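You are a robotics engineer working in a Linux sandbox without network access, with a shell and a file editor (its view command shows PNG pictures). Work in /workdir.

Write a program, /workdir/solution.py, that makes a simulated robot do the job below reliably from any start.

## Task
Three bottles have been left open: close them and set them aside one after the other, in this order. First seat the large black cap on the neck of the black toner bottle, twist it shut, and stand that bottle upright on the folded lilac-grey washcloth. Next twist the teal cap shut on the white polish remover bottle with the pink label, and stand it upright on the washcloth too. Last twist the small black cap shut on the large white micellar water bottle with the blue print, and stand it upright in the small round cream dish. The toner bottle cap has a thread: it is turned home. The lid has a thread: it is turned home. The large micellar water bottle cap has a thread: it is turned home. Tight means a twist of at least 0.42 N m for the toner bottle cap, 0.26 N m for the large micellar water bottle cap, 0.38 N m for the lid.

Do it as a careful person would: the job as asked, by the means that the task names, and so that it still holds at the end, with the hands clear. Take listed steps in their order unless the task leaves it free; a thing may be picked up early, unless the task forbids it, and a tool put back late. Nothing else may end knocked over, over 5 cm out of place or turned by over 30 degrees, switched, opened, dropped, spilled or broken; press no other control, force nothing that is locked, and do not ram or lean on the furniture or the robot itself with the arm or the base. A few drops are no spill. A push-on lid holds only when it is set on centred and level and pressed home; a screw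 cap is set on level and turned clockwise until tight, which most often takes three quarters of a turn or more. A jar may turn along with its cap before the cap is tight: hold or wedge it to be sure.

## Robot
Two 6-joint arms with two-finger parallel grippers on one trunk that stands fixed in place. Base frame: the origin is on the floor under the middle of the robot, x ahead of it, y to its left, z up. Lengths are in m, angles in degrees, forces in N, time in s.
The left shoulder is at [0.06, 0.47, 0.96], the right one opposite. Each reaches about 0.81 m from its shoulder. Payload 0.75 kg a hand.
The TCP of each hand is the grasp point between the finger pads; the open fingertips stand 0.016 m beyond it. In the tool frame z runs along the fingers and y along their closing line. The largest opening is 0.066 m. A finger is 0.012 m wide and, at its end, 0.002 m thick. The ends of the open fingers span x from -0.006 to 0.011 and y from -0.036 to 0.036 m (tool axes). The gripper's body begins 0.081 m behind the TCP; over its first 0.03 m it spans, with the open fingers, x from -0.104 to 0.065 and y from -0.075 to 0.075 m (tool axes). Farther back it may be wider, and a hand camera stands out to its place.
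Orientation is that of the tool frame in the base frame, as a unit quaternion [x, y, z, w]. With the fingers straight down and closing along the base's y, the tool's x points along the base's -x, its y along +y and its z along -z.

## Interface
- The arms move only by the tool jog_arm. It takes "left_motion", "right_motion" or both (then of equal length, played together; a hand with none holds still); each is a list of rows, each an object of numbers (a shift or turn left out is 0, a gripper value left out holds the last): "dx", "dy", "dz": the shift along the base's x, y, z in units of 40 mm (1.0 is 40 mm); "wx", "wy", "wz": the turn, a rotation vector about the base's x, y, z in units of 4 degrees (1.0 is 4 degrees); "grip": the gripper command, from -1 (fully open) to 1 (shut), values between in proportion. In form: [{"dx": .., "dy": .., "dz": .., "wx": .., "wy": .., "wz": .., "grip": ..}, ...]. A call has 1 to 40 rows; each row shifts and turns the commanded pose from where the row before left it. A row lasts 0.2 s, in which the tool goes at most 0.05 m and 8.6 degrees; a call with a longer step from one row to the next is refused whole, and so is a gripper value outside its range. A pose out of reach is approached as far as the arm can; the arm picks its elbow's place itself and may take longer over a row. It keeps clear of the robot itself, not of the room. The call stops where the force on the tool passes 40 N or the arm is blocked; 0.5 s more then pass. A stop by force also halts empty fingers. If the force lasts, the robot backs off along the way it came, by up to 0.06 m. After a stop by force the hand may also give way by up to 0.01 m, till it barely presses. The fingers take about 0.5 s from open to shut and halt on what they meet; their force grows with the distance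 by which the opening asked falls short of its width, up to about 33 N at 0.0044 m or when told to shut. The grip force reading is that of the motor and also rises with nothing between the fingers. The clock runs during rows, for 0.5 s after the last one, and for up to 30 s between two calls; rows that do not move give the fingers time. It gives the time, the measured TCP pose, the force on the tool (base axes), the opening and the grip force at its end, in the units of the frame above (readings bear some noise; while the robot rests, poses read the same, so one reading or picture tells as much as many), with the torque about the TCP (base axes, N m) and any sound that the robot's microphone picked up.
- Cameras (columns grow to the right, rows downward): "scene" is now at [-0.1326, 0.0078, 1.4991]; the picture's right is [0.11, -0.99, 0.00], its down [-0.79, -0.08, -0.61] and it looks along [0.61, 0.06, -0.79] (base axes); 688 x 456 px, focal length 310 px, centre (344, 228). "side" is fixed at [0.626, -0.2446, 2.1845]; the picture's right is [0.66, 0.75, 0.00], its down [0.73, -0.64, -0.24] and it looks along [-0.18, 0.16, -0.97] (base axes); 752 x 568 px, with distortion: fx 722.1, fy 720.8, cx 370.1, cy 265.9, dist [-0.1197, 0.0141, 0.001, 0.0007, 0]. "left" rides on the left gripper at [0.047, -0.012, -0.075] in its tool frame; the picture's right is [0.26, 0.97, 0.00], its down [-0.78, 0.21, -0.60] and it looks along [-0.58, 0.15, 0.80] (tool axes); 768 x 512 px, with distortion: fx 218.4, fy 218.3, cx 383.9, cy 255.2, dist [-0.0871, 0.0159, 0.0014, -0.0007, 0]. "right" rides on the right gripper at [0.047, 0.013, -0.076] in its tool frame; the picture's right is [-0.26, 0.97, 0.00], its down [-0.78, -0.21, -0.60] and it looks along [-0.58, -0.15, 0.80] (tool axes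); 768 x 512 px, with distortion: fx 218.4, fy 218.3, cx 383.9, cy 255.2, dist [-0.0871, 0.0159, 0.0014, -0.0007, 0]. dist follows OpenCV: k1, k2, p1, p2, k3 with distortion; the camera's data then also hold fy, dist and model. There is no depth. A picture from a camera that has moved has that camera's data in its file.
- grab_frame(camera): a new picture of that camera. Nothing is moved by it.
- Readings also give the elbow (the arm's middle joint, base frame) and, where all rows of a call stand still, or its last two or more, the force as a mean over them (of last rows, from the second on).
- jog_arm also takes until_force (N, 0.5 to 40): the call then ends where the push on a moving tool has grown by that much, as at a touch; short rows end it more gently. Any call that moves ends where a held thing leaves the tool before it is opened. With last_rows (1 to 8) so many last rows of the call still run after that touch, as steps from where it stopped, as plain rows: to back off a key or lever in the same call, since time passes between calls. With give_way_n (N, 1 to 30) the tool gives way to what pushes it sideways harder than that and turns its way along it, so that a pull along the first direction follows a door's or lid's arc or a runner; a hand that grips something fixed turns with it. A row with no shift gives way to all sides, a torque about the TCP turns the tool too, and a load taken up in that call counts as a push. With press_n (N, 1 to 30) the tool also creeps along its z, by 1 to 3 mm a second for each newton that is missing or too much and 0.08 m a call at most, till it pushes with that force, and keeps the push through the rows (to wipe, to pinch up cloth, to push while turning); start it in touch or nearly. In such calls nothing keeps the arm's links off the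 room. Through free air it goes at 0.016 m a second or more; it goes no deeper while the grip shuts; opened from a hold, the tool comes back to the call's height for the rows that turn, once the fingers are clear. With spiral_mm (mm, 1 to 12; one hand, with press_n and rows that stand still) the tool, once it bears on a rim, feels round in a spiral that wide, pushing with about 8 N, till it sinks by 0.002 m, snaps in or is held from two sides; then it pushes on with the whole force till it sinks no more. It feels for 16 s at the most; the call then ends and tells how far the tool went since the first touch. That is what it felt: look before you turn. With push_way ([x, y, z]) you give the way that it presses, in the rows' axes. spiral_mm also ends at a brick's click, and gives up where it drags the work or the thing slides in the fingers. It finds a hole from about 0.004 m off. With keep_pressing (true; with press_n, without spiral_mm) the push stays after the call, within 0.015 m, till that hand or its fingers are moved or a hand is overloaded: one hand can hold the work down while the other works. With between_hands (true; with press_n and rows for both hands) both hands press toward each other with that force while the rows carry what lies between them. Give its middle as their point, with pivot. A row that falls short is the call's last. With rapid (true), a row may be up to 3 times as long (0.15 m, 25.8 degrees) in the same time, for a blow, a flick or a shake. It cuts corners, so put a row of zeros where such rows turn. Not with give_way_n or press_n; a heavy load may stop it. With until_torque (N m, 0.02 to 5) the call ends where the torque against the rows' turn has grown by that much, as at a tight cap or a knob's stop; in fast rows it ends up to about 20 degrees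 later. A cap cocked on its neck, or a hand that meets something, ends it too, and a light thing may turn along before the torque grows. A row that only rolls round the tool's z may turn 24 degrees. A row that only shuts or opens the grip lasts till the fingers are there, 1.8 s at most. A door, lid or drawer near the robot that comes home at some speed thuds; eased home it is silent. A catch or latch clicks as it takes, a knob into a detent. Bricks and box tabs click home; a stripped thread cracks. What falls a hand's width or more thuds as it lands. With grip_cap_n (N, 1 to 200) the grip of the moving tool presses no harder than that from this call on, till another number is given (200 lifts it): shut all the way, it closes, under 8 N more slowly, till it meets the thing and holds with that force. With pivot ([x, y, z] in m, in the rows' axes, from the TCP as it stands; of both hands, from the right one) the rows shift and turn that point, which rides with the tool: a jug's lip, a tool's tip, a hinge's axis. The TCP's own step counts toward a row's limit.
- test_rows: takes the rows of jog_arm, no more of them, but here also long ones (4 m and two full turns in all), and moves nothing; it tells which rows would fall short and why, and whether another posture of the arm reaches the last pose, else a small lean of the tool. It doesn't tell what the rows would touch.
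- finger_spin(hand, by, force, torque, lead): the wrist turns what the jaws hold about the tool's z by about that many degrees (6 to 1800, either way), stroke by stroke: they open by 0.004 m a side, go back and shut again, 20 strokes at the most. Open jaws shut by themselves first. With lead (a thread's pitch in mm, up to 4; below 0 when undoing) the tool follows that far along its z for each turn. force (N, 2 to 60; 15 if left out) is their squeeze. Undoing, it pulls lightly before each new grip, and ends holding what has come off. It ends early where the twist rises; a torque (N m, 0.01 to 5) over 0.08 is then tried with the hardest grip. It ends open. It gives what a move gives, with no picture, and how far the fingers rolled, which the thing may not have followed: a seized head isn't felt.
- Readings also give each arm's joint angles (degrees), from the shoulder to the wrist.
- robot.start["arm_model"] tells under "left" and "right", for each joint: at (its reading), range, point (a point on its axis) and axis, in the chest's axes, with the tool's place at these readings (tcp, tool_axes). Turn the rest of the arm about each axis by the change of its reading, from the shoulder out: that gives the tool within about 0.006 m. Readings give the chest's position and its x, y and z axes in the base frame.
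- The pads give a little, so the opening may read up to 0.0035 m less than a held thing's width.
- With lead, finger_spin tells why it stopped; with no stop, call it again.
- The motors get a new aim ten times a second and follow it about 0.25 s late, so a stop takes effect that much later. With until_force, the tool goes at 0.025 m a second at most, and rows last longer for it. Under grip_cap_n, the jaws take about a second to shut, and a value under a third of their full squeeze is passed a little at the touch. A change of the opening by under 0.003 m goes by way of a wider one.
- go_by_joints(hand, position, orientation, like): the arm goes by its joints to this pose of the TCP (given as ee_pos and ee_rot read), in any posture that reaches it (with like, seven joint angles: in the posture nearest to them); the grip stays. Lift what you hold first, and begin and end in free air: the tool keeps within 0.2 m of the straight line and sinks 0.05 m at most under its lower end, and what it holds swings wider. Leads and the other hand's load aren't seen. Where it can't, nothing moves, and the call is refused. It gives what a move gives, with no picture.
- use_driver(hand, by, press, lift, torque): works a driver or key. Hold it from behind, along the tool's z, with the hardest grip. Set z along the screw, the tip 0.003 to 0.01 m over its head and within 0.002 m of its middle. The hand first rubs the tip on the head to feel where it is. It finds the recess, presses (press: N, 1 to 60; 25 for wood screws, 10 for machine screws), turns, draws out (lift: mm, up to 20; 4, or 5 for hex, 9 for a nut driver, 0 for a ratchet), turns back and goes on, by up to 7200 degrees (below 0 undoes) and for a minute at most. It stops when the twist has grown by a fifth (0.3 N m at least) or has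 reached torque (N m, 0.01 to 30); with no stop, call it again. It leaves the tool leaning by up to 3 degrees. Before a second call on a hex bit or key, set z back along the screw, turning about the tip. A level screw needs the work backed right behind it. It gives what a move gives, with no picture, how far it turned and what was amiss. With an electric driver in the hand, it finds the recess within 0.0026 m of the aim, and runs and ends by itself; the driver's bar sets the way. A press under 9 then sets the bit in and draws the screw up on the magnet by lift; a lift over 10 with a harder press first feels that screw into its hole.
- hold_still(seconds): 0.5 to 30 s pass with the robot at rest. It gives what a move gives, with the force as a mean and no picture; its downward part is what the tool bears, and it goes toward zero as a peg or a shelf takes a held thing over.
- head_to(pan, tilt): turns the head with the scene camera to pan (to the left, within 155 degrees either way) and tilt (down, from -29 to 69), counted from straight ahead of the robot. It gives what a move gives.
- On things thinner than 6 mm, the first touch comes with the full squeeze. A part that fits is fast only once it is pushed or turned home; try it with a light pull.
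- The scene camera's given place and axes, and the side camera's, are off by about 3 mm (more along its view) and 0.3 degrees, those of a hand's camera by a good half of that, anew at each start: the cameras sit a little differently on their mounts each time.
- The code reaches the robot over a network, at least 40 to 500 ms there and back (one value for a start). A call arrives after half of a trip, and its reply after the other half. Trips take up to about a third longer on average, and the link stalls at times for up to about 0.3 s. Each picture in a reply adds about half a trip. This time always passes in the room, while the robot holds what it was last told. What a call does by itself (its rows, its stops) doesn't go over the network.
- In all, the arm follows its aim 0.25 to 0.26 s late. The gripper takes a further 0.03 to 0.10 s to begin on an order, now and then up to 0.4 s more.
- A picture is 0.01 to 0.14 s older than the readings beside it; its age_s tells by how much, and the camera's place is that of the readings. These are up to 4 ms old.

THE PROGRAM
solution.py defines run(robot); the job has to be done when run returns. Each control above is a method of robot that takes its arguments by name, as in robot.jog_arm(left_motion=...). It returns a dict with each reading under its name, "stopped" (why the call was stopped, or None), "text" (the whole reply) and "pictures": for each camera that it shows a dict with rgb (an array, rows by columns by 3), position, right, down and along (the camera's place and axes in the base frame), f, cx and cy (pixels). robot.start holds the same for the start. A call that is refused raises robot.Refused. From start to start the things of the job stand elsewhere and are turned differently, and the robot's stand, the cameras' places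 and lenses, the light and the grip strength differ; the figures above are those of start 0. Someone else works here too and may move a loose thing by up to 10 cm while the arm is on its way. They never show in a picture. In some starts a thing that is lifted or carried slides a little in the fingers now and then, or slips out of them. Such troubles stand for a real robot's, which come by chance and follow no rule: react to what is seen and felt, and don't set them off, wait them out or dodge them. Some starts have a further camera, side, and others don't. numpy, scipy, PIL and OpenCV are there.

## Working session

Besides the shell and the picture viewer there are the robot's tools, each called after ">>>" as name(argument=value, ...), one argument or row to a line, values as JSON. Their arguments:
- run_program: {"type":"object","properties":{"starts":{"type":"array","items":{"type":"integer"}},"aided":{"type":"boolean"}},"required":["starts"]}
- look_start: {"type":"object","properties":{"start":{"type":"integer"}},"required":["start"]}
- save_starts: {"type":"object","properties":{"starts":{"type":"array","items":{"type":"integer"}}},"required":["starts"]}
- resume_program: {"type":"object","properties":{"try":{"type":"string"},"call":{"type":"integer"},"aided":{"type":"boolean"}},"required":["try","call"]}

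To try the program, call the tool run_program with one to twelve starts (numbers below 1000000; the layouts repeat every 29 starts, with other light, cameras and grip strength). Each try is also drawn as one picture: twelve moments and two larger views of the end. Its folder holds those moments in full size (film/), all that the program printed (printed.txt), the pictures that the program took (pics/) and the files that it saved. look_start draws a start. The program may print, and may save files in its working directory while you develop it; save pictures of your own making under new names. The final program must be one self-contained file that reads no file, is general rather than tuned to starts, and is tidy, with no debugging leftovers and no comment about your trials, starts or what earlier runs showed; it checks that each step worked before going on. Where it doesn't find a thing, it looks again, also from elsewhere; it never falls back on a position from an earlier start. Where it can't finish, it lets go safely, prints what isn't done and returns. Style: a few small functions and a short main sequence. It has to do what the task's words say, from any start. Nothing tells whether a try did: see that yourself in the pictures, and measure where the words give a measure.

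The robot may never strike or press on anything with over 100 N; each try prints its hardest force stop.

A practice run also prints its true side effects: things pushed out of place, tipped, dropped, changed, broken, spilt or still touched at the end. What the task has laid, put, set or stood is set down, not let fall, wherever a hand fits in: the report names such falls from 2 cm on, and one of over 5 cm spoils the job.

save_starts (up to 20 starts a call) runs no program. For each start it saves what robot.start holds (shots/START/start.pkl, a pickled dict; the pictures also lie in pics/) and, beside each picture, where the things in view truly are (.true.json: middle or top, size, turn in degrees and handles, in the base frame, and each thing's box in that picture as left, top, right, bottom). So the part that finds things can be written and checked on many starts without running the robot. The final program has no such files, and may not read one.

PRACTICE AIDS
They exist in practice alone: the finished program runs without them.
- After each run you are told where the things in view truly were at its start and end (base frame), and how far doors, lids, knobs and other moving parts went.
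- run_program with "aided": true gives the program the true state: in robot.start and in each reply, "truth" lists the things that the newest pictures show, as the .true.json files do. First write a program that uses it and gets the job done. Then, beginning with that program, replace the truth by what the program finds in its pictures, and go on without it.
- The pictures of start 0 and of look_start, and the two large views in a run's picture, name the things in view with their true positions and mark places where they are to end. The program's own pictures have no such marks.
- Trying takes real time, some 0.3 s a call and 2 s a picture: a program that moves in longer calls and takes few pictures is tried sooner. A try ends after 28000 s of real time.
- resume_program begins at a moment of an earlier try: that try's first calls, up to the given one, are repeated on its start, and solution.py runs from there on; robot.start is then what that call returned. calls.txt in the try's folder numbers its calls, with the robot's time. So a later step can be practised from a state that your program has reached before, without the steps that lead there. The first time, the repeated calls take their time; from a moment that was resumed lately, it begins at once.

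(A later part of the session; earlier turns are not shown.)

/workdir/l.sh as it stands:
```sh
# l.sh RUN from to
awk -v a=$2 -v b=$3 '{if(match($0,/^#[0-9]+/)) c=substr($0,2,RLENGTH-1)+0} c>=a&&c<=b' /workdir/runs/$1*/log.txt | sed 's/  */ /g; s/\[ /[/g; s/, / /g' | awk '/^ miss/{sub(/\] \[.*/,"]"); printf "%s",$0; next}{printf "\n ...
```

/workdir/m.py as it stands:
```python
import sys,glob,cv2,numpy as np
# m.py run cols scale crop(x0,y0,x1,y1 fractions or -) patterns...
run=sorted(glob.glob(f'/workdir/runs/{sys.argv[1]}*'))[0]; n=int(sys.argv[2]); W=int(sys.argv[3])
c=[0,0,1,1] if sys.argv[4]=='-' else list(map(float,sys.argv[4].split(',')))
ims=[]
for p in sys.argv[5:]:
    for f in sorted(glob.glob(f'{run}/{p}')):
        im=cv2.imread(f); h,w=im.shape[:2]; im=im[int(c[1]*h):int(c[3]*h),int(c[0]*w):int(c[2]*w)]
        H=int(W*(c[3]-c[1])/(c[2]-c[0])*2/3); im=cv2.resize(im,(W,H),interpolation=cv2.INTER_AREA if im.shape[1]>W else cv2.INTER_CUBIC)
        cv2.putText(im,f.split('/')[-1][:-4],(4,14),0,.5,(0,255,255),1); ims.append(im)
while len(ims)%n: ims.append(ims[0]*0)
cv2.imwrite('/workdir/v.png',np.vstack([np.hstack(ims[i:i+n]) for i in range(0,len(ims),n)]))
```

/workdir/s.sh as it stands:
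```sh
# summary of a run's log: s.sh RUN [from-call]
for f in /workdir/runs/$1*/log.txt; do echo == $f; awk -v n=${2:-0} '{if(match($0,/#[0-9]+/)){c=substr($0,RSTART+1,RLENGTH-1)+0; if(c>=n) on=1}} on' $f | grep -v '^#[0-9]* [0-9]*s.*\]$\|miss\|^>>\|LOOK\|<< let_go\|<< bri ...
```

>>> run_program(
  starts=[0,1,2,3,4,5],
  aided=true,
)

```text
start 0: the program ran to its end; ended at 45 s after 17 calls; force stops 0; side effects: none; picture: runs/014_start0/film.png
truly, at the start (base frame, m): toner bottle middle [0.4, -0.158, 0.898], turned 88.0 degrees; washcloth middle [0.589, 0.177, 0.825], its own corners [[0.654, 0.322, 0.823], [0.438, 0.142, 0.823], [0.441, 0.136, 0.829], [0.656, 0.316, 0.829]], 53% lying open; polish remover bottle middle [0.511, -0.196, 0.886], turned -155.0 degrees; large micellar water bottle middle [0.528, -0.327, 0.887], turned 59.0 degrees; trinket dish middle [0.45, -0.017, 0.837], turned -53.0 degrees; toner bottle cap middle [0.304, -0.078, 0.84], turned -135.0 degrees; lid middle [0.346, -0.035, 0.829], turned -135.0 degrees; large micellar water bottle cap middle [0.396, -0.071, 0.829], turned -135.0 degrees; door knob middle [0.57, -0.591, 0.977], turned to -0.0 degrees (shut 0.0, open 50.0)
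truly, at the end (base frame, m): toner bottle middle [0.4, -0.158, 0.898], turned 88.0 degrees; washcloth middle [0.589, 0.177, 0.825], its own corners [[0.654, 0.322, 0.823], [0.438, 0.142, 0.823], [0.441, 0.136, 0.829], [0.656, 0.316, 0.829]], 53% lying open; polish remover bottle middle [0.511, -0.196, 0.886], turned -155.0 degrees; large micellar water bottle middle [0.528, -0.327, 0.887], turned 59.0 degrees; trinket dish middle [0.45, -0.017, 0.837], turned -53.0 degrees; lid middle [0.346, -0.035, 0.829], turned -135.0 degrees; large micellar water bottle cap middle [0.396, -0.071, 0.829], turned -135.0 degrees; toner bottle cap middle [0.304, -0.078, 0.84], turned -135.0 degrees
truly, parts that move: door knob turns from 0 (shut) to 50 (open) degrees: -0 at the start, -0 to -0 on the way, -0 at the end; cold tap turns from 0 (shut) to 120 (open) degrees: 0 at the start, 0 to 0 on the way, 0 at the end; hot tap turns from 0 (shut) to 120 (open) degrees: 0 at the start, 0 to 0 on the way, 0 at the end
078, in run
    try: _run(Spy(robot))
         ~~~~^^^^^^^^^^^^
  File "solution.py", line 998, in run
    survey(world)
    ~~~~~~^^^^^^^
  File "solution.py", line 1069, in g
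    try: r=f(*a,**k)
           ~^^^^^^^^
  File "solution.py", line 849, in survey
    raise Trouble("not found: " + ", ".join(thing.name for thing in world.missing()))
<run_path>.Trouble: not found: micellar water bottle

start 1: the program ran to its end; ended at 513 s after 426 calls; force stops 0; side effects: none; picture: runs/014_start1/film.png
truly, at the start (base frame, m): toner bottle middle [0.414, -0.221, 0.898], turned -47.0 degrees; washcloth middle [0.625, 0.141, 0.825], its own corners [[0.689, 0.287, 0.823], [0.474, 0.107, 0.823], [0.476, 0.101, 0.829], [0.691, 0.28, 0.829]], 53% lying open; polish remover bottle middle [0.584, -0.242, 0.886], turned 46.0 degrees; large micellar water bottle middle [0.544, -0.327, 0.887], turned -2.0 degrees; trinket dish middle [0.457, -0.003, 0.837], turned 96.0 degrees; toner bottle cap middle [0.339, -0.113, 0.84], turned -135.0 degrees; large micellar water bottle cap middle [0.431, -0.106, 0.829], turned -135.0 degrees; lid middle [0.382, -0.071, 0.829], turned -135.0 degrees
truly, at the end (base frame, m): toner bottle middle [0.679, 0.19, 0.906], turned -10.0 degrees; washcloth middle [0.625, 0.141, 0.825], its own corners [[0.689, 0.287, 0.823], [0.474, 0.107, 0.823], [0.476, 0.101, 0.829], [0.691, 0.28, 0.829]], 53% lying open; polish remover bottle middle [0.622, 0.134, 0.895], turned 87.0 degrees; large micellar water bottle middle [0.461, -0.003, 0.892], turned 29.0 degrees; trinket dish middle [0.458, -0.003, 0.837], turned 96.0 degrees; toner bottle cap middle [0.679, 0.19, 0.99], turned 153.0 degrees; lid middle [0.622, 0.134, 0.956], turned -164.0 degrees; large micellar water bottle cap middle [0.461, -0.003, 0.954], turned 118.0 degrees
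truly, parts that move: cold tap turns from 0 (shut) to 120 (open) degrees: 0 at the start, 0 to 0 on the way, 0 at the end; door knob turns from 0 (shut) to 50 (open) degrees: -0 at the start, -0 to -0 on the way, -0 at the end; hot tap turns from 0 (shut) to 120 (open) degrees: 0 at the start, 0 to 0 on the way, 0 at the end; floss box lid turns from 0 (shut) to 110 (open) degrees: -0 at the start, -0 to -0 on the way, -0 at the end; latch bolt slides from 0 (shut) to 13 (open) mm: -0 at the start, -0 to -0 on the way, -0 at the end

start 2: the program ran to its end; ended at 446 s after 351 calls; force stops 0; side effects: nail remover/cap on the floor; nail remover is still touched; picture: runs/014_start2/film.png
truly, at the start (base frame, m): toner bottle middle [0.332, -0.162, 0.898], turned -173.0 degrees; washcloth middle [0.554, 0.141, 0.825], its own corners [[0.618, 0.286, 0.823], [0.403, 0.107, 0.823], [0.405, 0.1, 0.829], [0.62, 0.28, 0.829]], 53% lying open; polish remover bottle middle [0.432, -0.186, 0.886], turned -140.0 degrees; large micellar water bottle middle [0.483, -0.322, 0.887], turned -123.0 degrees; trinket dish middle [0.385, -0.015, 0.837], turned 132.0 degrees; large micellar water bottle cap middle [0.361, -0.106, 0.829], turned -135.0 degrees; toner bottle cap middle [0.269, -0.113, 0.84], turned -135.0 degrees; lid middle [0.311, -0.071, 0.829], turned -135.0 degrees; latch bolt middle [0.574, -0.585, 0.977], slid to -0.0 (shut 0.0, open 0.013); door knob middle [0.534, -0.626, 0.977], turned to -0.0 degrees (shut 0.0, open 50.0)
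truly, at the end (base frame, m): toner bottle middle [0.609, 0.186, 0.906], turned -133.0 degrees; washcloth middle [0.554, 0.141, 0.825], its own corners [[0.618, 0.286, 0.823], [0.403, 0.107, 0.823], [0.405, 0.101, 0.829], [0.62, 0.28, 0.829]], 53% lying open; polish remover bottle middle [0.354, -0.193, 0.892], turned -149.0 degrees; large micellar water bottle middle [0.483, -0.322, 0.887], turned -123.0 degrees; trinket dish middle [0.385, -0.015, 0.837], turned 132.0 degrees; large micellar water bottle cap middle [0.361, -0.106, 0.829], turned -135.0 degrees
truly, parts that move: latch bolt slides from 0 (shut) to 13 (open) mm: -0 at the start, -0 to -0 on the way, -0 at the end; door knob turns from 0 (shut) to 50 (open) degrees: -0 at the start, -0 to -0 on the way, -0 at the end; cold tap turns from 0 (shut) to 120 (open) degrees: 0 at the start, 0 to 0 on the way, 0 at the end; hot tap turns from 0 (shut) to 120 (open) degrees: 0 at the start, 0 to 0 on the way, 0 at the end; floss box lid turns from 0 (shut) to 110 (open) degrees: -0 at the start, -0 to -0 on the way, -0 at the end; bronzer compact lid turns from 0 (shut) to 110 (open) degrees: -0 at the start, -0 to -0 on the way, -0 at the end
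on.py", line 1069, in g
    try: r=f(*a,**k)
           ~^^^^^^^^
  File "solution.py", line 970, in close
    tighten(world, cap, twist)
    ~~~~~~~^^^^^^^^^^^^^^^^^^^
  File "solution.py", line 1069, in g
    try: r=f(*a,**k)
           ~^^^^^^^^
  File "solution.py", line 957, in tighten
    raise Trouble(f"the {cap.name} does not get tight")
<run_path>.Trouble: the teal cap does not get tight

start 3: the program ran to its end; ended at 78 s after 50 calls; force stops 0; side effects: toner/cap is still touched; picture: runs/014_start3/film.png
truly, at the start (base frame, m): toner bottle middle [0.351, -0.132, 0.898], turned -162.0 degrees; washcloth middle [0.589, 0.177, 0.825], its own corners [[0.654, 0.322, 0.823], [0.438, 0.142, 0.823], [0.441, 0.136, 0.829], [0.656, 0.316, 0.829]], 53% lying open; polish remover bottle middle [0.485, -0.14, 0.886], turned -108.0 degrees; large micellar water bottle middle [0.527, -0.291, 0.887], turned -171.0 degrees; trinket dish middle [0.435, 0.022, 0.837], turned -84.0 degrees; lid middle [0.346, -0.035, 0.829], turned -135.0 degrees; toner bottle cap middle [0.304, -0.078, 0.84], turned -135.0 degrees; large micellar water bottle cap middle [0.396, -0.071, 0.829], turned -135.0 degrees; door knob middle [0.57, -0.591, 0.977], turned to -0.0 degrees (shut 0.0, open 50.0)
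truly, at the end (base frame, m): toner bottle middle [0.365, -0.144, 0.898], turned -164.0 degrees; washcloth middle [0.589, 0.177, 0.825], its own corners [[0.654, 0.322, 0.823], [0.438, 0.142, 0.823], [0.441, 0.136, 0.829], [0.656, 0.316, 0.829]], 53% lying open; polish remover bottle middle [0.485, -0.14, 0.886], turned -108.0 degrees; large micellar water bottle middle [0.527, -0.291, 0.887], turned -171.0 degrees; trinket dish middle [0.435, 0.022, 0.837], turned -84.0 degrees; toner bottle cap middle [0.346, -0.166, 1.036], turned -8.0 degrees; large micellar water bottle cap middle [0.396, -0.071, 0.829], turned -135.0 degrees; lid middle [0.346, -0.035, 0.829], turned -135.0 degrees
truly, parts that move: door knob turns from 0 (shut) to 50 (open) degrees: -0 at the start, -0 to -0 on the way, -0 at the end; cold tap turns from 0 (shut) to 120 (open) degrees: 0 at the start, 0 to 0 on the way, 0 at the end; hot tap turns from 0 (shut) to 120 (open) degrees: 0 at the start, 0 to 0 on the way, 0 at the end
ottle, cap)
    ~~~~~~~~~^^^^^^^^^^^^^^^^^^^^
  File "solution.py", line 1069, in g
    try: r=f(*a,**k)
           ~^^^^^^^^
  File "solution.py", line 920, in fetch_cap
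    world.confirm(bottle, "right")
    ~~~~~~~~~~~~~^^^^^^^^^^^^^^^^^
  File "solution.py", line 727, in confirm
    raise Trouble(f"the {thing.name} is not where it was")
<run_path>.Trouble: the toner bottle is not where it was

start 4: the program ran to its end; ended at 116 s after 82 calls; force stops 1, the hardest at 40 N; side effects: toner is still touched; toner/cap is still touched; picture: runs/014_start4/film.png
truly, at the start (base frame, m): toner bottle middle [0.317, -0.163, 0.898], turned 54.0 degrees; washcloth middle [0.554, 0.141, 0.825], its own corners [[0.618, 0.286, 0.823], [0.403, 0.107, 0.823], [0.405, 0.1, 0.829], [0.62, 0.28, 0.829]], 53% lying open; polish remover bottle middle [0.461, -0.198, 0.886], turned 0.0 degrees; large micellar water bottle middle [0.501, -0.285, 0.887], turned -134.0 degrees; trinket dish middle [0.388, -0.001, 0.837], turned 81.0 degrees; lid middle [0.311, -0.071, 0.829], turned -135.0 degrees; toner bottle cap middle [0.269, -0.113, 0.84], turned -135.0 degrees; large micellar water bottle cap middle [0.361, -0.106, 0.829], turned -135.0 degrees; door knob middle [0.534, -0.626, 0.977], turned to -0.0 degrees (shut 0.0, open 50.0)
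truly, at the end (base frame, m): toner bottle middle [0.339, -0.175, 0.898], turned 51.0 degrees; washcloth middle [0.554, 0.141, 0.825], its own corners [[0.618, 0.286, 0.823], [0.403, 0.107, 0.823], [0.405, 0.1, 0.829], [0.62, 0.28, 0.829]], 53% lying open; polish remover bottle middle [0.461, -0.198, 0.886], turned 0.0 degrees; large micellar water bottle middle [0.501, -0.285, 0.887], turned -134.0 degrees; trinket dish middle [0.388, -0.001, 0.837], turned 81.0 degrees; toner bottle cap middle [0.338, -0.174, 0.986], turned -11.0 degrees; large micellar water bottle cap middle [0.361, -0.106, 0.829], turned -135.0 degrees; lid middle [0.311, -0.071, 0.829], turned -135.0 degrees
truly, parts that move: door knob turns from 0 (shut) to 50 (open) degrees: -0 at the start, -0 to -0 on the way, -0 at the end; cold tap turns from 0 (shut) to 120 (open) degrees: 0 at the start, 0 to 0 on the way, 0 at the end; hot tap turns from 0 (shut) to 120 (open) degrees: 0 at the start, 0 to 0 on the way, 0 at the end
8, in follow
    self.send(commands)
    ~~~~~~~~~^^^^^^^^^^
  File "solution.py", line 539, in send
    raise Trouble(f"the {self.side} arm was stopped: {reply['stopped'] or 'out of reach'}")
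<run_path>.Trouble: the right arm was stopped: stopped in row 2 (left hand): the force on the tool passed its limit at 40 N (the readings are from after the stop); the commanded pose is now the measured one

start 5: the program ran to its end; ended at 791 s after 483 calls; force stops 0; side effects: micellar is still touched; picture: runs/014_start5/film.png
truly, at the start (base frame, m): toner bottle middle [0.389, -0.182, 0.898], turned 46.0 degrees; washcloth middle [0.625, 0.141, 0.825], its own corners [[0.689, 0.287, 0.823], [0.474, 0.107, 0.823], [0.476, 0.101, 0.829], [0.691, 0.28, 0.829]], 53% lying open; polish remover bottle middle [0.505, -0.137, 0.886], turned 150.0 degrees; large micellar water bottle middle [0.491, -0.286, 0.887], turned 157.0 degrees; trinket dish middle [0.469, -0.018, 0.837], turned -7.0 degrees; toner bottle cap middle [0.339, -0.113, 0.84], turned -135.0 degrees; lid middle [0.382, -0.071, 0.829], turned -135.0 degrees; large micellar water bottle cap middle [0.431, -0.106, 0.829], turned -135.0 degrees
truly, at the end (base frame, m): toner bottle middle [0.673, 0.197, 0.906], turned 83.0 degrees; washcloth middle [0.625, 0.141, 0.825], its own corners [[0.689, 0.287, 0.823], [0.474, 0.107, 0.823], [0.476, 0.101, 0.829], [0.691, 0.28, 0.829]], 53% lying open; polish remover bottle middle [0.613, 0.139, 0.895], turned 172.0 degrees; large micellar water bottle middle [0.436, -0.191, 0.887], turned 171.0 degrees; trinket dish middle [0.469, -0.018, 0.837], turned -7.0 degrees; large micellar water bottle cap middle [0.695, -0.053, 0.706], turned -31.0 degrees; lid middle [0.613, 0.14, 0.956], turned 144.0 degrees; toner bottle cap middle [0.674, 0.197, 0.99], turned 130.0 degrees; cold tap middle [0.883, -0.202, 0.866], turned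 to 0.0 degrees (shut 0.0, open 120.0)
truly, parts that move: cold tap turns from 0 (shut) to 120 (open) degrees: 0 at the start, 0 to 0 on the way, 0 at the end; hot tap turns from 0 (shut) to 120 (open) degrees: 0 at the start, 0 to 0 on the way, 0 at the end; door knob turns from 0 (shut) to 50 (open) degrees: -0 at the start, -0 to -0 on the way, -0 at the end; floss box lid turns from 0 (shut) to 110 (open) degrees: -0 at the start, -0 to -0 on the way, -0 at the end; latch bolt slides from 0 (shut) to 13 (open) mm: -0 at the start, -0 to -0 on the way, -0 at the end
 line 1069, in g
    try: r=f(*a,**k)
           ~^^^^^^^^
  File "solution.py", line 970, in close
    tighten(world, cap, twist)
    ~~~~~~~^^^^^^^^^^^^^^^^^^^
  File "solution.py", line 1069, in g
    try: r=f(*a,**k)
           ~^^^^^^^^
  File "solution.py", line 957, in tighten
    raise Trouble(f"the {cap.name} does not get tight")
<run_path>.Trouble: the small black cap does not get tight
```

```bash
cd /workdir; grep -h "SEARCH\|MOVED" runs/014*/log.txt | grep -v "cap 1 0.[3-9]\|dish 1 0.[3-9]\|toner bottle 1 0.[3-9]" | sed 's/  */ /g; s/yaw.*//' ; sh s.sh 014_start2 200 | head -12; sh s.sh 014_start5 330 | head -14
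```

```text
 SEARCH micellar water bottle 1 0.218 [ 0.537 -0.3306 0.82 ] err[ 9. -3.6 0. ] 
 SEARCH polish remover bottle 1 0.079 [ 0.5134 -0.2019 0.82 ] err[ 2.4 -5.9 0.5] 
 SEARCH micellar water bottle 4 0.055 [ 0.537 -0.3306 0.82 ] err[ 9. -3.6 0. ] 
 SEARCH polish remover bottle 4 0.137 [ 0.507 -0.2 0.82 ] err[-4. -4. 0.5] 
 SEARCH micellar water bottle 7 0.04 [ 0.5264 -0.3289 0.82 ] err[-1.6 -1.9 0. ] 
 SEARCH micellar water bottle 1 0.125 [ 0.5412 -0.3284 0.82 ] err[-2.8 -1.4 0. ] 
 SEARCH polish remover bottle 1 0.222 [ 0.5793 -0.2435 0.82 ] err[-4.7 -1.5 0.5] 
 SEARCH micellar water bottle 4 0.146 [ 0.5412 -0.3284 0.82 ] err[-2.8 -1.4 0. ] 
 SEARCH polish remover bottle 4 0.212 [ 0.5815 -0.2414 0.82 ] err[-2.5 0.6 0.5] 
 SEARCH micellar water bottle 1 0.231 [ 0.483 -0.3249 0.82 ] err[-0. -2.9 0. ] 
 SEARCH polish remover bottle 1 0.088 [ 0.4315 -0.1866 0.82 ] err[-0.5 -0.6 0.5] 
 SEARCH micellar water bottle 4 0.162 [ 0.4786 -0.3208 0.82 ] err[-4.4 1.2 0. ] 
 SEARCH polish remover bottle 4 0.164 [ 0.4272 -0.1867 0.82 ] err[-4.8 -0.7 0.5] 
 SEARCH micellar water bottle 1 0.188 [ 0.5337 -0.2906 0.82 ] err[6.7 0.4 0. ] 
 SEARCH polish remover bottle 1 0.205 [ 0.4902 -0.1393 0.82 ] err[5.2 0.7 0.5] 
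 SEARCH micellar water bottle 4 0.102 [ 0.5313 -0.2844 0.82 ] err[4.3 6.6 0. ] 
 SEARCH polish remover bottle 4 0.172 [ 0.488 -0.1373 0.82 ] err[3. 2.7 0.5] 
 SEARCH micellar water bottle 1 0.203 [ 0.5149 -0.29 0.82 ] err[13.9 -5. 0. ] 
 SEARCH polish remover bottle 1 0.211 [ 0.4714 -0.2002 0.82 ] err[10.4 -2.2 0.5] 
 SEARCH micellar water bottle 4 0.114 [ 0.5106 -0.2901 0.82 ] err[ 9.6 -5.1 0. ] 
 SEARCH polish remover bottle 4 0.142 [ 0.4672 -0.2004 0.82 ] err[ 6.2 -2.4 0.5] 
 SEARCH micellar water bottle 1 0.151 [ 0.4899 -0.2767 0.82 ] err[-1.1 9.3 0. ] 
 SEARCH polish remover bottle 1 0.221 [ 0.4996 -0.1299 0.82 ] err[-5.4 7.1 0.5] 
 SEARCH micellar water bottle 4 0.073 [ 0.4857 -0.2769 0.82 ] err[-5.3 9.1 0. ] 
 SEARCH polish remover bottle 4 0.157 [ 0.4976 -0.1321 0.82 ] err[-7.4 4.9 0.5] 
#417 MOVED large micellar water bottle cap [0.448, -0.189, 0.964] (#415) [0.695, -0.053, 0.706] 91
== /workdir/runs/014_start2/log.txt
 HELD teal cap True 0.72 [ 0.1 -0.3 25. ] [-0.002 -0.009 -1. ] foot [ 0.3596 -0.1992 0.9483] err[-7.5 0.8 -4.7] yaw 60 tilt 1 z[0.953, 0.971]
 HELD teal cap True 0.83 [-0.6 -0.4 24.6] [-0.006 -0.008 -1. ] foot [ 0.3591 -0.1981 0.9471] err[-8.1 0.9 -4.9] yaw 59 tilt 4 z[0.951, 0.972]
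<< seat #208 | pol [ 0.3572 -0.202 0.82 ] err[-4.8 0.4 0.5] yaw -135 tilt 0 z[0.82, 0.953] | tea [ 0.3591 -0.1981 0.9471] err[-8.1 0.9 -4.9] yaw 59 tilt 4 z[0.951, 0.972]
#256 315s R2g p [0.3585, -0.1941, 0.9563] F [-9.8, -9.7, -2.3] T [-0.05, 0.12, 0.04] o 0.043 0.0 q [0.4, 72.5, 170.6] heard: thud
#257 324s R40 p [0.3613, -0.19, 0.9691] F [-3.6, -2.7, -3.5] T [-0.01, -0.14, 0.01] o 0.043 0.0 q [1.6, 71.6, -106.3] heard: thud
#264 332s R2g p [0.3638, -0.195, 0.9719] F [4.1, 4.1, 2.3] T [-0.16, 0.32, -0.01] o 0.0 17.9 q [0.7, 72.9, -167.7] stopped in row 2 (right hand): the held thing left the tool; the commanded pose is no
!! tighten #351 the teal cap does not get tight
!! close #351 the teal cap does not get tight
Traceback (most recent call last):
== /workdir/runs/014_start5/log.txt
<< take #341 | mic [ 0.4351 -0.1901 0.82 ] err[-5.9 -2.1 -0. ] yaw 171 tilt 0 z[0.82, 0.954]
 HELD small black cap True 0.85 [-1.4 0.1 19.5] [-0.024 -0.011 -1. ] foot [ 0.4101 -0.2067 0.9729] err[-6.1 -1.8 -0.1] yaw 9 tilt 0 z[0.973, 0.991]
 HELD small black cap True 0.89 [-5.4 -0.3 23.3] [-0.025 -0.013 -1. ] foot [ 0.429 -0.1931 0.961 ] err[-10.2 -3.1 -5. ] yaw 9 tilt 0 z[0.965, 0.984]
 HELD small black cap True 0.72 [-5.1 -0.6 27.3] [-0.027 -0.012 -1. ] foot [ 0.4351 -0.1897 0.9454] err[-10.2 -2.8 -8.6] yaw 8 tilt 1 z[0.954, 0.972]
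<< seat #360 | mic [ 0.4355 -0.191 0.8199] err[-7.1 -2.9 -0.1] yaw 171 tilt 0 z[0.82, 0.954] | sma [ 0.4351 -0.1897 0.9454] err[-10.2 -2.8 -8.6] yaw 8 tilt 1 z[0.954, 0.972]
#416 674s R2g p [0.4427, -0.1794, 0.9845] F [-3.3, -2.6, -2.0] T [0.16, -0.36, -0.03] o 0.042 0.0 q [-2.0, 80.8, 160.9] heard: thud, thud, thud
#417 MOVED large micellar water bottle cap [0.448, -0.189, 0.964] (#415) [0.695, -0.053, 0.706] 91
!! tighten #483 the small black cap does not get tight
!! close #483 the small black cap does not get tight
Traceback (most recent call last):
```

```bash
cd /workdir && grep -h -B1 "HELD" runs/014*/log.txt | grep -v '^--' | sed 's/  */ /g; s/LOOK right shift.*\] \[/[/; s/foot \[[^]]*\]//; s/yaw [-0-9]*//' | paste - - | cut -c1-170; ls runs/014_start5 | tr '\n' ' ' | tail -c 400
```

```text
#78 [ 0. 1. -0.5]	 HELD large black cap True 0.82 [ 2. 1.3 37.2] [-0.04 0.03 -0.999]  err[-2.6 0.2 0.2]  tilt 1 z[0.992, 1.033]
#81 [ 0. 1. -0.5]	 HELD large black cap True 0.82 [ 0.9 1.3 35.9] [-0.047 0.012 -0.999]  err[-2.8 -0.2 0. ]  tilt 0 z[0.989, 1.029]
#92 [ 0. 1. -0.5]	 HELD large black cap True 0.87 [ 0.6 1.9 36.4] [-0.009 -0.007 -1. ]  err[-2.6 0.1 -0.7]  tilt 1 z[0.965, 1.006]
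#217 [ 0. 1. -0.5]	 HELD teal cap True 0.73 [ 1.3 1.5 20.6] [ 0. 0.011 -1. ]  err[-2.5 1.5 0.8]  tilt 0 z[0.971, 0.989]
#220 [ 0. 1. -0.5]	 HELD teal cap True 0.95 [ 0.6 1.4 20.2] [-0.003 0.011 -1. ]  err[-2.7 1.2 -0.8]  tilt 0 z[0.965, 0.983]
#231 [ 0. 1. -0.5]	 HELD teal cap True 0.91 [ 0.7 1.9 20.4] [ 0.012 0.011 -1. ]  err[-2.7 1. -0.2]  tilt 0 z[0.941, 0.96]
#357 [ 0. 1. -0.5]	 HELD small black cap True 0.75 [-0.1 0.7 19. ] [-0.007 0.01 -1. ]  err[-3.4 2.8 -0.6]  tilt 0 z[0.974, 0.992]
#363 [ 0. 1. -0.5]	 HELD small black cap True 1.00 [-1. 1.5 18.8] [-0.009 0.012 -1. ]  err[-2.8 1.5 -0.4]  tilt 0 z[0.966, 0.984]
#375 [ 0. 1. -0.5]	 HELD small black cap True 0.83 [-0.8 2.2 19. ] [-0.006 0.012 -1. ]  err[-3.5 1. -0.5]  tilt 0 z[0.943, 0.961]
#45 [ 0. 1.5 -0.5]	 HELD large black cap True 0.88 [ 2.7 1.2 36.7] [-0.028 0.005 -1. ]  err[-7. 0.9 -0.1]  tilt 1 z[0.991, 1.032]
#51 [ 0. 1.5 -0.5]	 HELD large black cap True 0.92 [ 2.3 1.2 36.3] [-0.03 -0.008 -1. ]  err[-7. 1.1 -1.1]  tilt 1 z[0.988, 1.029]
#60 [ 0. 1.5 -0.5]	 HELD large black cap True 0.90 [ 1.9 1.2 36.6] [-0.025 -0.012 -1. ]  err[-7.6 1.4 -1.1]  tilt 0 z[0.965, 1.006]
#190 [0.5 1. 0. ]	 HELD teal cap True 0.85 [ 1.5 0.6 20.5] [-0.004 -0.005 -1. ]  err[-5.6 1.5 0.1]  tilt 0 z[0.971, 0.989]
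#196 [0.5 1. 0. ]	 HELD teal cap True 0.80 [-0.5 0.3 25.1] [-0. -0.011 -1. ]  err[-7.5 1. -4.9]  tilt 0 z[0.965, 0.983]
#204 [0.5 1. 0. ]	 HELD teal cap True 0.72 [ 0.1 -0.3 25. ] [-0.002 -0.009 -1. ]  err[-7.5 0.8 -4.7]  tilt 1 z[0.953, 0.971]
#208 [0.5 1. 0. ]	 HELD teal cap True 0.83 [-0.6 -0.4 24.6] [-0.006 -0.008 -1. ]  err[-8.1 0.9 -4.9]  tilt 4 z[0.951, 0.972]
#71 [ 1.5 1. -0.5]	 HELD large black cap True 0.64 [ 1.1 -0.4 36.5] [-0.021 -0.038 -0.999]  err[ 0.9 -3.1 -1.5]  tilt 1 z[0.994, 1.035]
#75 [ 1.5 1. -0.5]	 HELD large black cap True 0.80 [ 1.2 -0.7 35.6] [-0.017 -0.024 -1. ]  err[ 2.2 -3.2 -0.6]  tilt 1 z[0.989, 1.03]
#47 [-0.5 -1.5 -1. ]	 HELD large black cap True 0.69 [-1.2 0.1 34.8] [-0.021 0.003 -1. ]  err[-6.4 0.5 0.2]  tilt 0 z[0.993, 1.033]
#50 [-0.5 -1.5 -1. ]	 HELD large black cap True 0.88 [-2.1 0.1 33.3] [-0.017 0.003 -1. ]  err[-7.4 -0.3 -0.4]  tilt 0 z[0.99, 1.03]
#59 [-0.5 -1.5 -1. ]	 HELD large black cap True 0.87 [-2.4 0.4 33.4] [-0.013 -0.005 -1. ]  err[-6.7 0.1 -1. ]  tilt 1 z[0.965, 1.006]
#182 [-1.5 -1.5 -1. ]	 HELD teal cap True 0.82 [-1.4 -0.3 20.9] [-0.011 -0.001 -1. ]  err[-7. -2. -2.3]  tilt 0 z[0.973, 0.991]
#188 [-1.5 -1.5 -1. ]	 HELD teal cap True 0.81 [-1.5 -0.8 20.7] [-0.012 -0. -1. ]  err[-7.7 -2.6 -3.5]  tilt 1 z[0.969, 0.987]
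#195 [-1.5 -1.5 -1. ]	 HELD teal cap True 0.97 [-0.8 -0.5 20.5] [-0.014 0.001 -1. ]  err[-7. -2. -1.3]  tilt 1 z[0.953, 0.971]
#198 [-1.5 -1.5 -1. ]	 HELD teal cap True 0.95 [-1. -0.1 20.4] [ 0.005 0.01 -1. ]  err[-7.1 -2.5 -2.2]  tilt 1 z[0.943, 0.962]
#345 [-1.5 -1.5 -1. ]	 HELD small black cap True 0.85 [-1.4 0.1 19.5] [-0.024 -0.011 -1. ]  err[-6.1 -1.8 -0.1]  tilt 0 z[0.973, 0.991]
#351 [-1.5 -1.5 -1. ]	 HELD small black cap True 0.89 [-5.4 -0.3 23.3] [-0.025 -0.013 -1. ]  err[-10.2 -3.1 -5. ]  tilt 0 z[0.965, 0.984]
#360 [-1.5 -1.5 -1. ]	 HELD small black cap True 0.72 [-5.1 -0.6 27.3] [-0.027 -0.012 -1. ]  err[-10.2 -2.8 -8.6]  tilt 1 z[0.954, 0.972]
 fit_276_right.jpg fit_278_right.jpg fit_280_right.jpg fit_283_right.jpg fit_285_right.jpg fit_291_right.jpg fit_313_right.jpg fit_315_right.jpg fit_317_right.jpg fit_321_right.jpg fit_325_right.jpg fit_327_left.jpg fit_329_left.jpg fit_331_left.jpg fit_339_left.jpg fit_344_right.jpg fit_345_right.jpg fit_351_right.jpg fit_360_right.jpg log.txt moves.pkl pics printed.txt solution.py views_011.pkl 
```

```bash
cd /workdir && python3 m.py 014_start5 3 560 0.38,0.25,0.66,0.67 'fit_345*' 'fit_351*' 'fit_360*' && cp v.png v2.png && python3 m.py 014_start2 3 560 0.38,0.25,0.66,0.67 'fit_190*' 'fit_196*' 'fit_208*' && python3 -c "
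import cv2,numpy as np
cv2.imwrite('v.png',np.vstack([cv2.imread('v2.png'),cv2.imread('v.png')]))"
```

```text
(no output)
```

View /workdir/v.png

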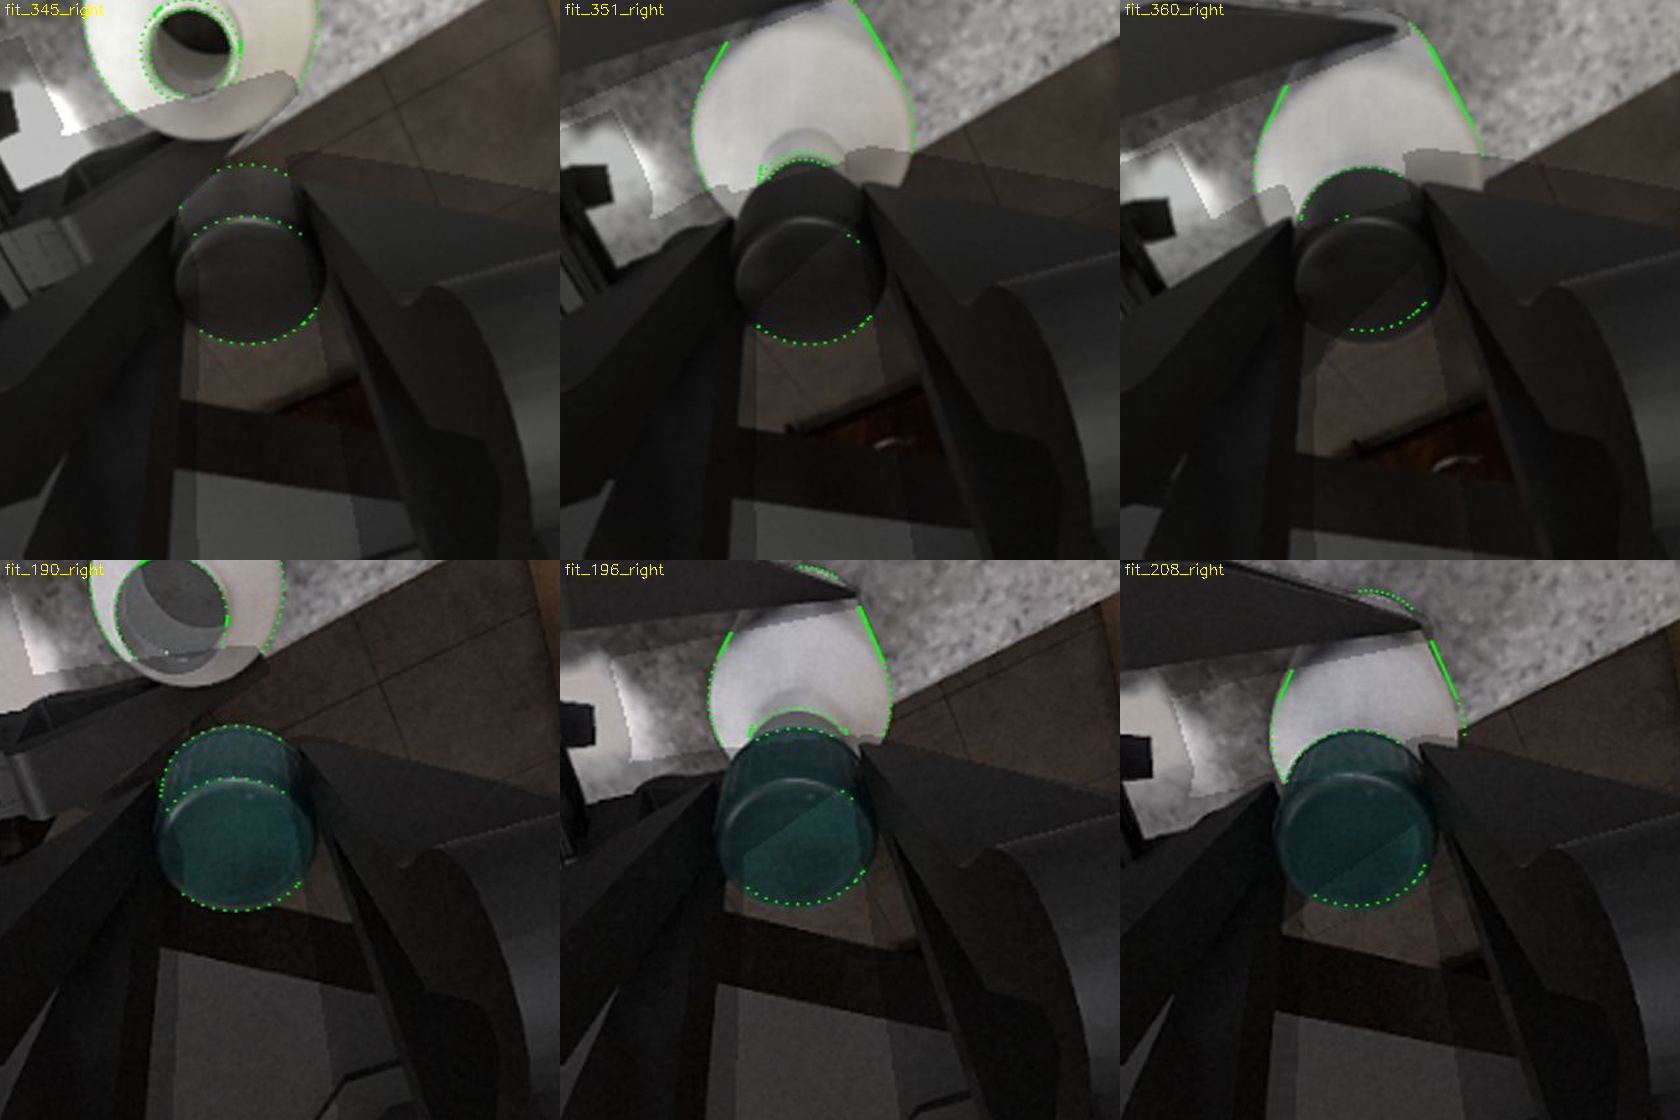

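```bash
cd /workdir && sh l.sh 014_start4 56 82 170 | grep -v "^ \|^$" | head -40;  sh l.sh 014_start3 40 50 170 | grep -v "^ " | head -20; for i in 1 2 3 4 5; do grep -o " o 0.0[0-5][0-9]* [0-9.]*" runs/014_start$i/log.txt | awk '$3>15{s+=$3;n++}END{print s/n}'; done; python3 m.py 014_start3 2 800 - 'fit_050*' 'fit_011*'
```

```text
#56 90s L26 p [0.2447 0.047 0.9355] F [-2.6 9.6 3.9] T [-0.33 -0.09 0.09] o 0.066 0.0 q [0.2 -53.1 -0.3] miss [2.1 -0.8 0.5]
#57 LOOK left shift [-3.6 -1.4 10.2] [-3.1 0.3 -0.3] dis=0.71 tea=0.87 sma=0.86 mic=0.71 pol=0.68 ton=0.89 [-0.4 -0.4 0.3 0.1 -2.7 -1.6] [-0.5 -1.5 -3. ]
#58 93s L10 p [0.3197 -0.118 0.9235] F [-6.3 13.4 3.6] T [-0.25 -0.17 -0.07] o 0.066 0.2 q [-0.6 -28.9 -1.3] miss [-1.2 1.7 -0.7]
#59 LOOK left shift [-1.1 -0.5 -0.3] [-0. -0. -0.] sma=0.90 mic=0.75 pol=0.68 ton=0.88 [-0.6 -0.3 0.3 -0.1 -2.7 -1.4] [-0.5 -1.5 -3. ]
#60 95s L1 p [0.3219 -0.1208 0.9077] F [-5.3 12.6 6.5] T [0.31 0.06 -0.09] o 0.066 0.0 q [-0.1 -30.4 -1.4] miss [-0.1 -1.7 0.3]
#61 LOOK left shift [-0.1 0. -0.2] [-0. 0. -0.] sma=0.68 mic=0.77 pol=0.70 ton=0.77 [-0.6 -0.3 0.4 -0.1 -2.8 -1.4] [-0.5 -1.5 -2.5]
#62 96s L1 p [0.3233 -0.1209 0.9089] F [5.8 -14.8 -7.0] T [0.34 0.06 -0.07] o 0.066 0.1 q [0.4 -31.0 -1.7] miss [1.1 -1.5 1.3]
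#63 97s L1 p [0.3227 -0.1194 0.9068] F [5.3 -15.3 -9.6] T [-0.31 -0.12 0.04] o 0.066 0.1 q [-0.1 -31.0 -1.3] miss [0.5 -0. -0.8]
#64 99s L8 p [0.3452 -0.1735 0.9072] F [-7.7 16.2 4.2] T [-0.32 -0.12 0.01] o 0.066 0.0 q [0.3 -21.8 -2.0] miss [-1.3 0.5 -0.3]
#65 100s L1 p [0.346 -0.1745 0.907] F [-8.0 17.4 3.8] T [-0.31 -0.07 0.05] o 0.066 0.1 q [-0.7 -21.0 -0.6] miss [-0.7 -0.6 -0.5]
#66 LOOK left shift [0.5 -0.1 0.7] [-0.1 -0.1 -0. ] pol=0.67 ton=0.81 [-0.5 -0.3 0.3 -0. -2.8 -1.4] [-0.5 -1.5 -2.5]
#67 102s L4g p [0.3476 -0.1749 0.9072] F [-7.3 16.0 3.7] T [-0.27 -0.16 -0.07] o 0.0408 33.3 q [0.7 -20.5 -1.7]
<< take #67 | ton [0.3406 -0.1777 0.82 ] err[1.6 -3.7 0. ] yaw 51 tilt 0 z[0.82 0.976]
#68 103s L2 p [0.3475 -0.1752 0.9072] F [-3.5 9.8 -0.7] T [-0.33 -0.16 0.01] o 0.0408 33.3 q [0.7 -20.3 -1.8] miss [-0.1 -0.3 -0. ]
>> seat #68 toner bottle large black cap
#69 104s R1 p [0.3199 -0.1938 1.0285] F [2.5 1.5 6.9] T [-0.22 0.37 -0.04] o 0.0372 33.1 q [-0.5 84.2 -168.1] miss [0.5 0.2 2. ]
#70 LOOK right shift [-0.1 -0.2 0. ] [-0.1 0. 0. ] tea=0.55 sma=0.95 pol=0.87 ton=0.65 [-0.9 -0.4 0.3 0.5 0.4 0.4] [1.5 1. -0.5]
#71 LOOK right shift [-0.1 0.2 0.1] [0. 0. 0.] tea=0.47 sma=0.95 pol=0.86 ton=0.62 [-0.9 -0.4 0.2 0.5 0.4 0.4] [1.5 1. -0.5]
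#72 107s R4 p [0.3388 -0.174 1.0189] F [-11.5 -11.8 -7.4] T [0.43 -0.22 0.01] o 0.0372 32.5 q [-0.8 84.7 -168.1] miss [-0.1 -0.6 -3.7]
#73 108s R1 p [0.3397 -0.175 1.0239] F [-0.8 -0.3 -9.3] T [0.29 -0.38 0.02] o 0.0372 32.6 q [-0.6 85.4 -168.1] miss [0.8 -1.6 1.3]
#74 108s R1 p [0.3388 -0.1736 1.022] F [-9.0 -9.6 -5.1] T [0.08 -0.23 0.07] o 0.0372 33.4 q [-0.5 85.4 -168.0] miss [-0.1 -0.2 -0.6]
#75 LOOK right shift [0. -0.1 0.2] [-0. -0. 0.] dis=0.92 sma=0.95 mic=0.67 pol=0.84 ton=0.64 [-0.9 -0.4 0.2 0.5 0.4 0.4] [1.5 1. -0.5]
#76 110s R2 p [0.3394 -0.1714 1.0167] F [2.3 2.2 6.8] T [-0.26 0.38 0.02] o 0.0372 33.1 q [-0.5 84.0 -167.5] miss [0.3 2.1 3.2]
#77 111s R1 p [0.3389 -0.1732 1.0127] F [12.0 14.1 4.7] T [-0.36 0.25 -0.03] o 0.0372 33.3 q [-0.5 83.6 -168.0] miss [-0.2 0.3 -0.8]
#78 112s R1 p [0.339 -0.1736 1.0116] F [11.9 13.0 4.8] T [-0.35 0.28 -0.02] o 0.0372 33.0 q [-0.5 83.0 -168.0] miss [-0.1 -0.1 1.1]
#79 113s R2 p [0.3395 -0.174 1.0068] F [-0.5 0.6 5.8] T [-0.25 0.38 -0.06] o 0.0372 33.2 q [-0.4 82.7 -168.1] miss [0.4 -0.5 -0.7]
#80 114s R1 p [0.3395 -0.174 1.0051] F [13.6 12.9 4.0] T [-0.37 0.28 0.0] o 0.0372 32.8 q [-0.6 82.0 -168.1] miss [0.4 -0.5 0.6]
#81 115s R2 p [0.3382 -0.1726 1.0016] F [3.7 2.5 6.9] T [-0.42 0.23 0.05] o 0.0372 33.1 q [-0.4 81.2 -168.0] miss [-0.9 0.9 0.1]
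#82 116s R2 p [0.3385 -0.1733 0.9983] F [-5.9 -6.5 -6.5] T [0.23 -0.44 0.02] o 0.0372 32.9 q [-0.4 80.9 -167.7] stopped in row 2 (left hand): the force on the tool passed
!! seat #82 the right arm was stopped: stopped in row 2 (left hand): the force on the tool passed its limit at 40 N (the readings are from after the stop); the commanded 
!! close #82 the right arm was stopped: stopped in row 2 (left hand): the force on the tool passed its limit at 40 N (the readings are from after the stop); the commanded
Traceback (most recent call last):
<run_path>.Trouble: the right arm was stopped: stopped in row 2 (left hand): the force on the tool passed its limit at 40 N (the readings are from after the stop); the co

#40 LOOK right shift [-0.1 0. 0.1] [-0. 0. 0.] dis=0.82 tea=0.93 lar=0.93 sma=0.97 pol=0.62 ton=0.74 [-0.2 -0.2 -0.2 2.4 -0.8 0.9] [-2. 0.5 1. ]
#41 64s R8 p [0.3088 -0.0777 0.8929] F [2.9 3.5 6.1] T [-0.36 0.16 0.02] o 0.066 0.0 q [-2.4 69.5 -29.9] miss [-0.4 2.3 3. ]
#42 LOOK right shift [0.4 -0.1 -0. ] [-0. 0. -0.] dis=0.87 tea=0.95 lar=0.82 sma=0.98 pol=0.40 ton=0.72 [-0.3 -0.1 -0.3 2.4 -0.7 0.8] [-2. 0.5 1. ]
#43 66s R1 p [0.3076 -0.0794 0.8898] F [2.3 5.0 5.2] T [-0.19 0.15 -0.03] o 0.066 0.1 q [-2.4 69.1 -29.9] miss [-0.9 0.8 -0.1]
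#44 66s R1 p [0.3086 -0.0805 0.8891] F [1.3 4.2 4.8] T [0.19 -0.12 -0.02] o 0.066 0.1 q [-2.4 69.1 -30.0] miss [0.1 -0.3 -0.8]
#45 68s R5 p [0.308 -0.0809 0.852] F [1.7 3.5 6.4] T [-0.39 0.18 0.0] o 0.066 0.1 q [-2.4 63.3 -30.4] miss [-0.1 -0.7 0. ]
#46 LOOK right shift [-0.2 -0.2 -0.2] [-0.1 0.1 -0.1] dis=0.83 tea=0.97 lar=0.69 sma=0.96 ton=0.61 [-0.3 -0.1 -0.3 2.5 -0.6 0.8] [-2. 0.5 0.5]
#47 70s R4g p [0.3081 -0.0814 0.8509] F [3.7 4.9 7.8] T [-0.3 0.42 -0.01] o 0.0372 33.1 q [-2.5 63.0 -30.4]
<< take #47 | lar [0.3057 -0.074 0.82 ] err[1.7 4. -0. ] yaw -135 tilt 0 z[0.82 0.86]
#48 73s R10 p [0.3095 -0.0835 1.0313] F [-9.7 -15.4 -9.3] T [0.42 -0.2 0.05] o 0.0372 32.6 q [-2.4 94.1 -30.0] miss [0.1 -2.4 -6.8]
#49 78s R20 p [0.3522 -0.167 1.045] F [14.4 15.8 7.1] T [-0.31 0.24 -0.01] o 0.0372 32.6 q [-2.6 91.8 -168.1] miss [2.5 0.7 6.9]
#50 LOOK right shift [0.2 0. 0. ] [0. -0.1 0.1] dis=0.99 tea=0.84 sma=0.94 mic=0.76 ton=0.37 [-0.3 -0.1 -0.3 2.4 -0.7 0.7] [-2. 0.5 0.5]
!! fetch_cap #50 the toner bottle is not where it was
!! close #50 the toner bottle is not where it was
Traceback (most recent call last):
<run_path>.Trouble: the toner bottle is not where it was

32.9425
32.3841
32.8647
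33.0067
32.7929
```

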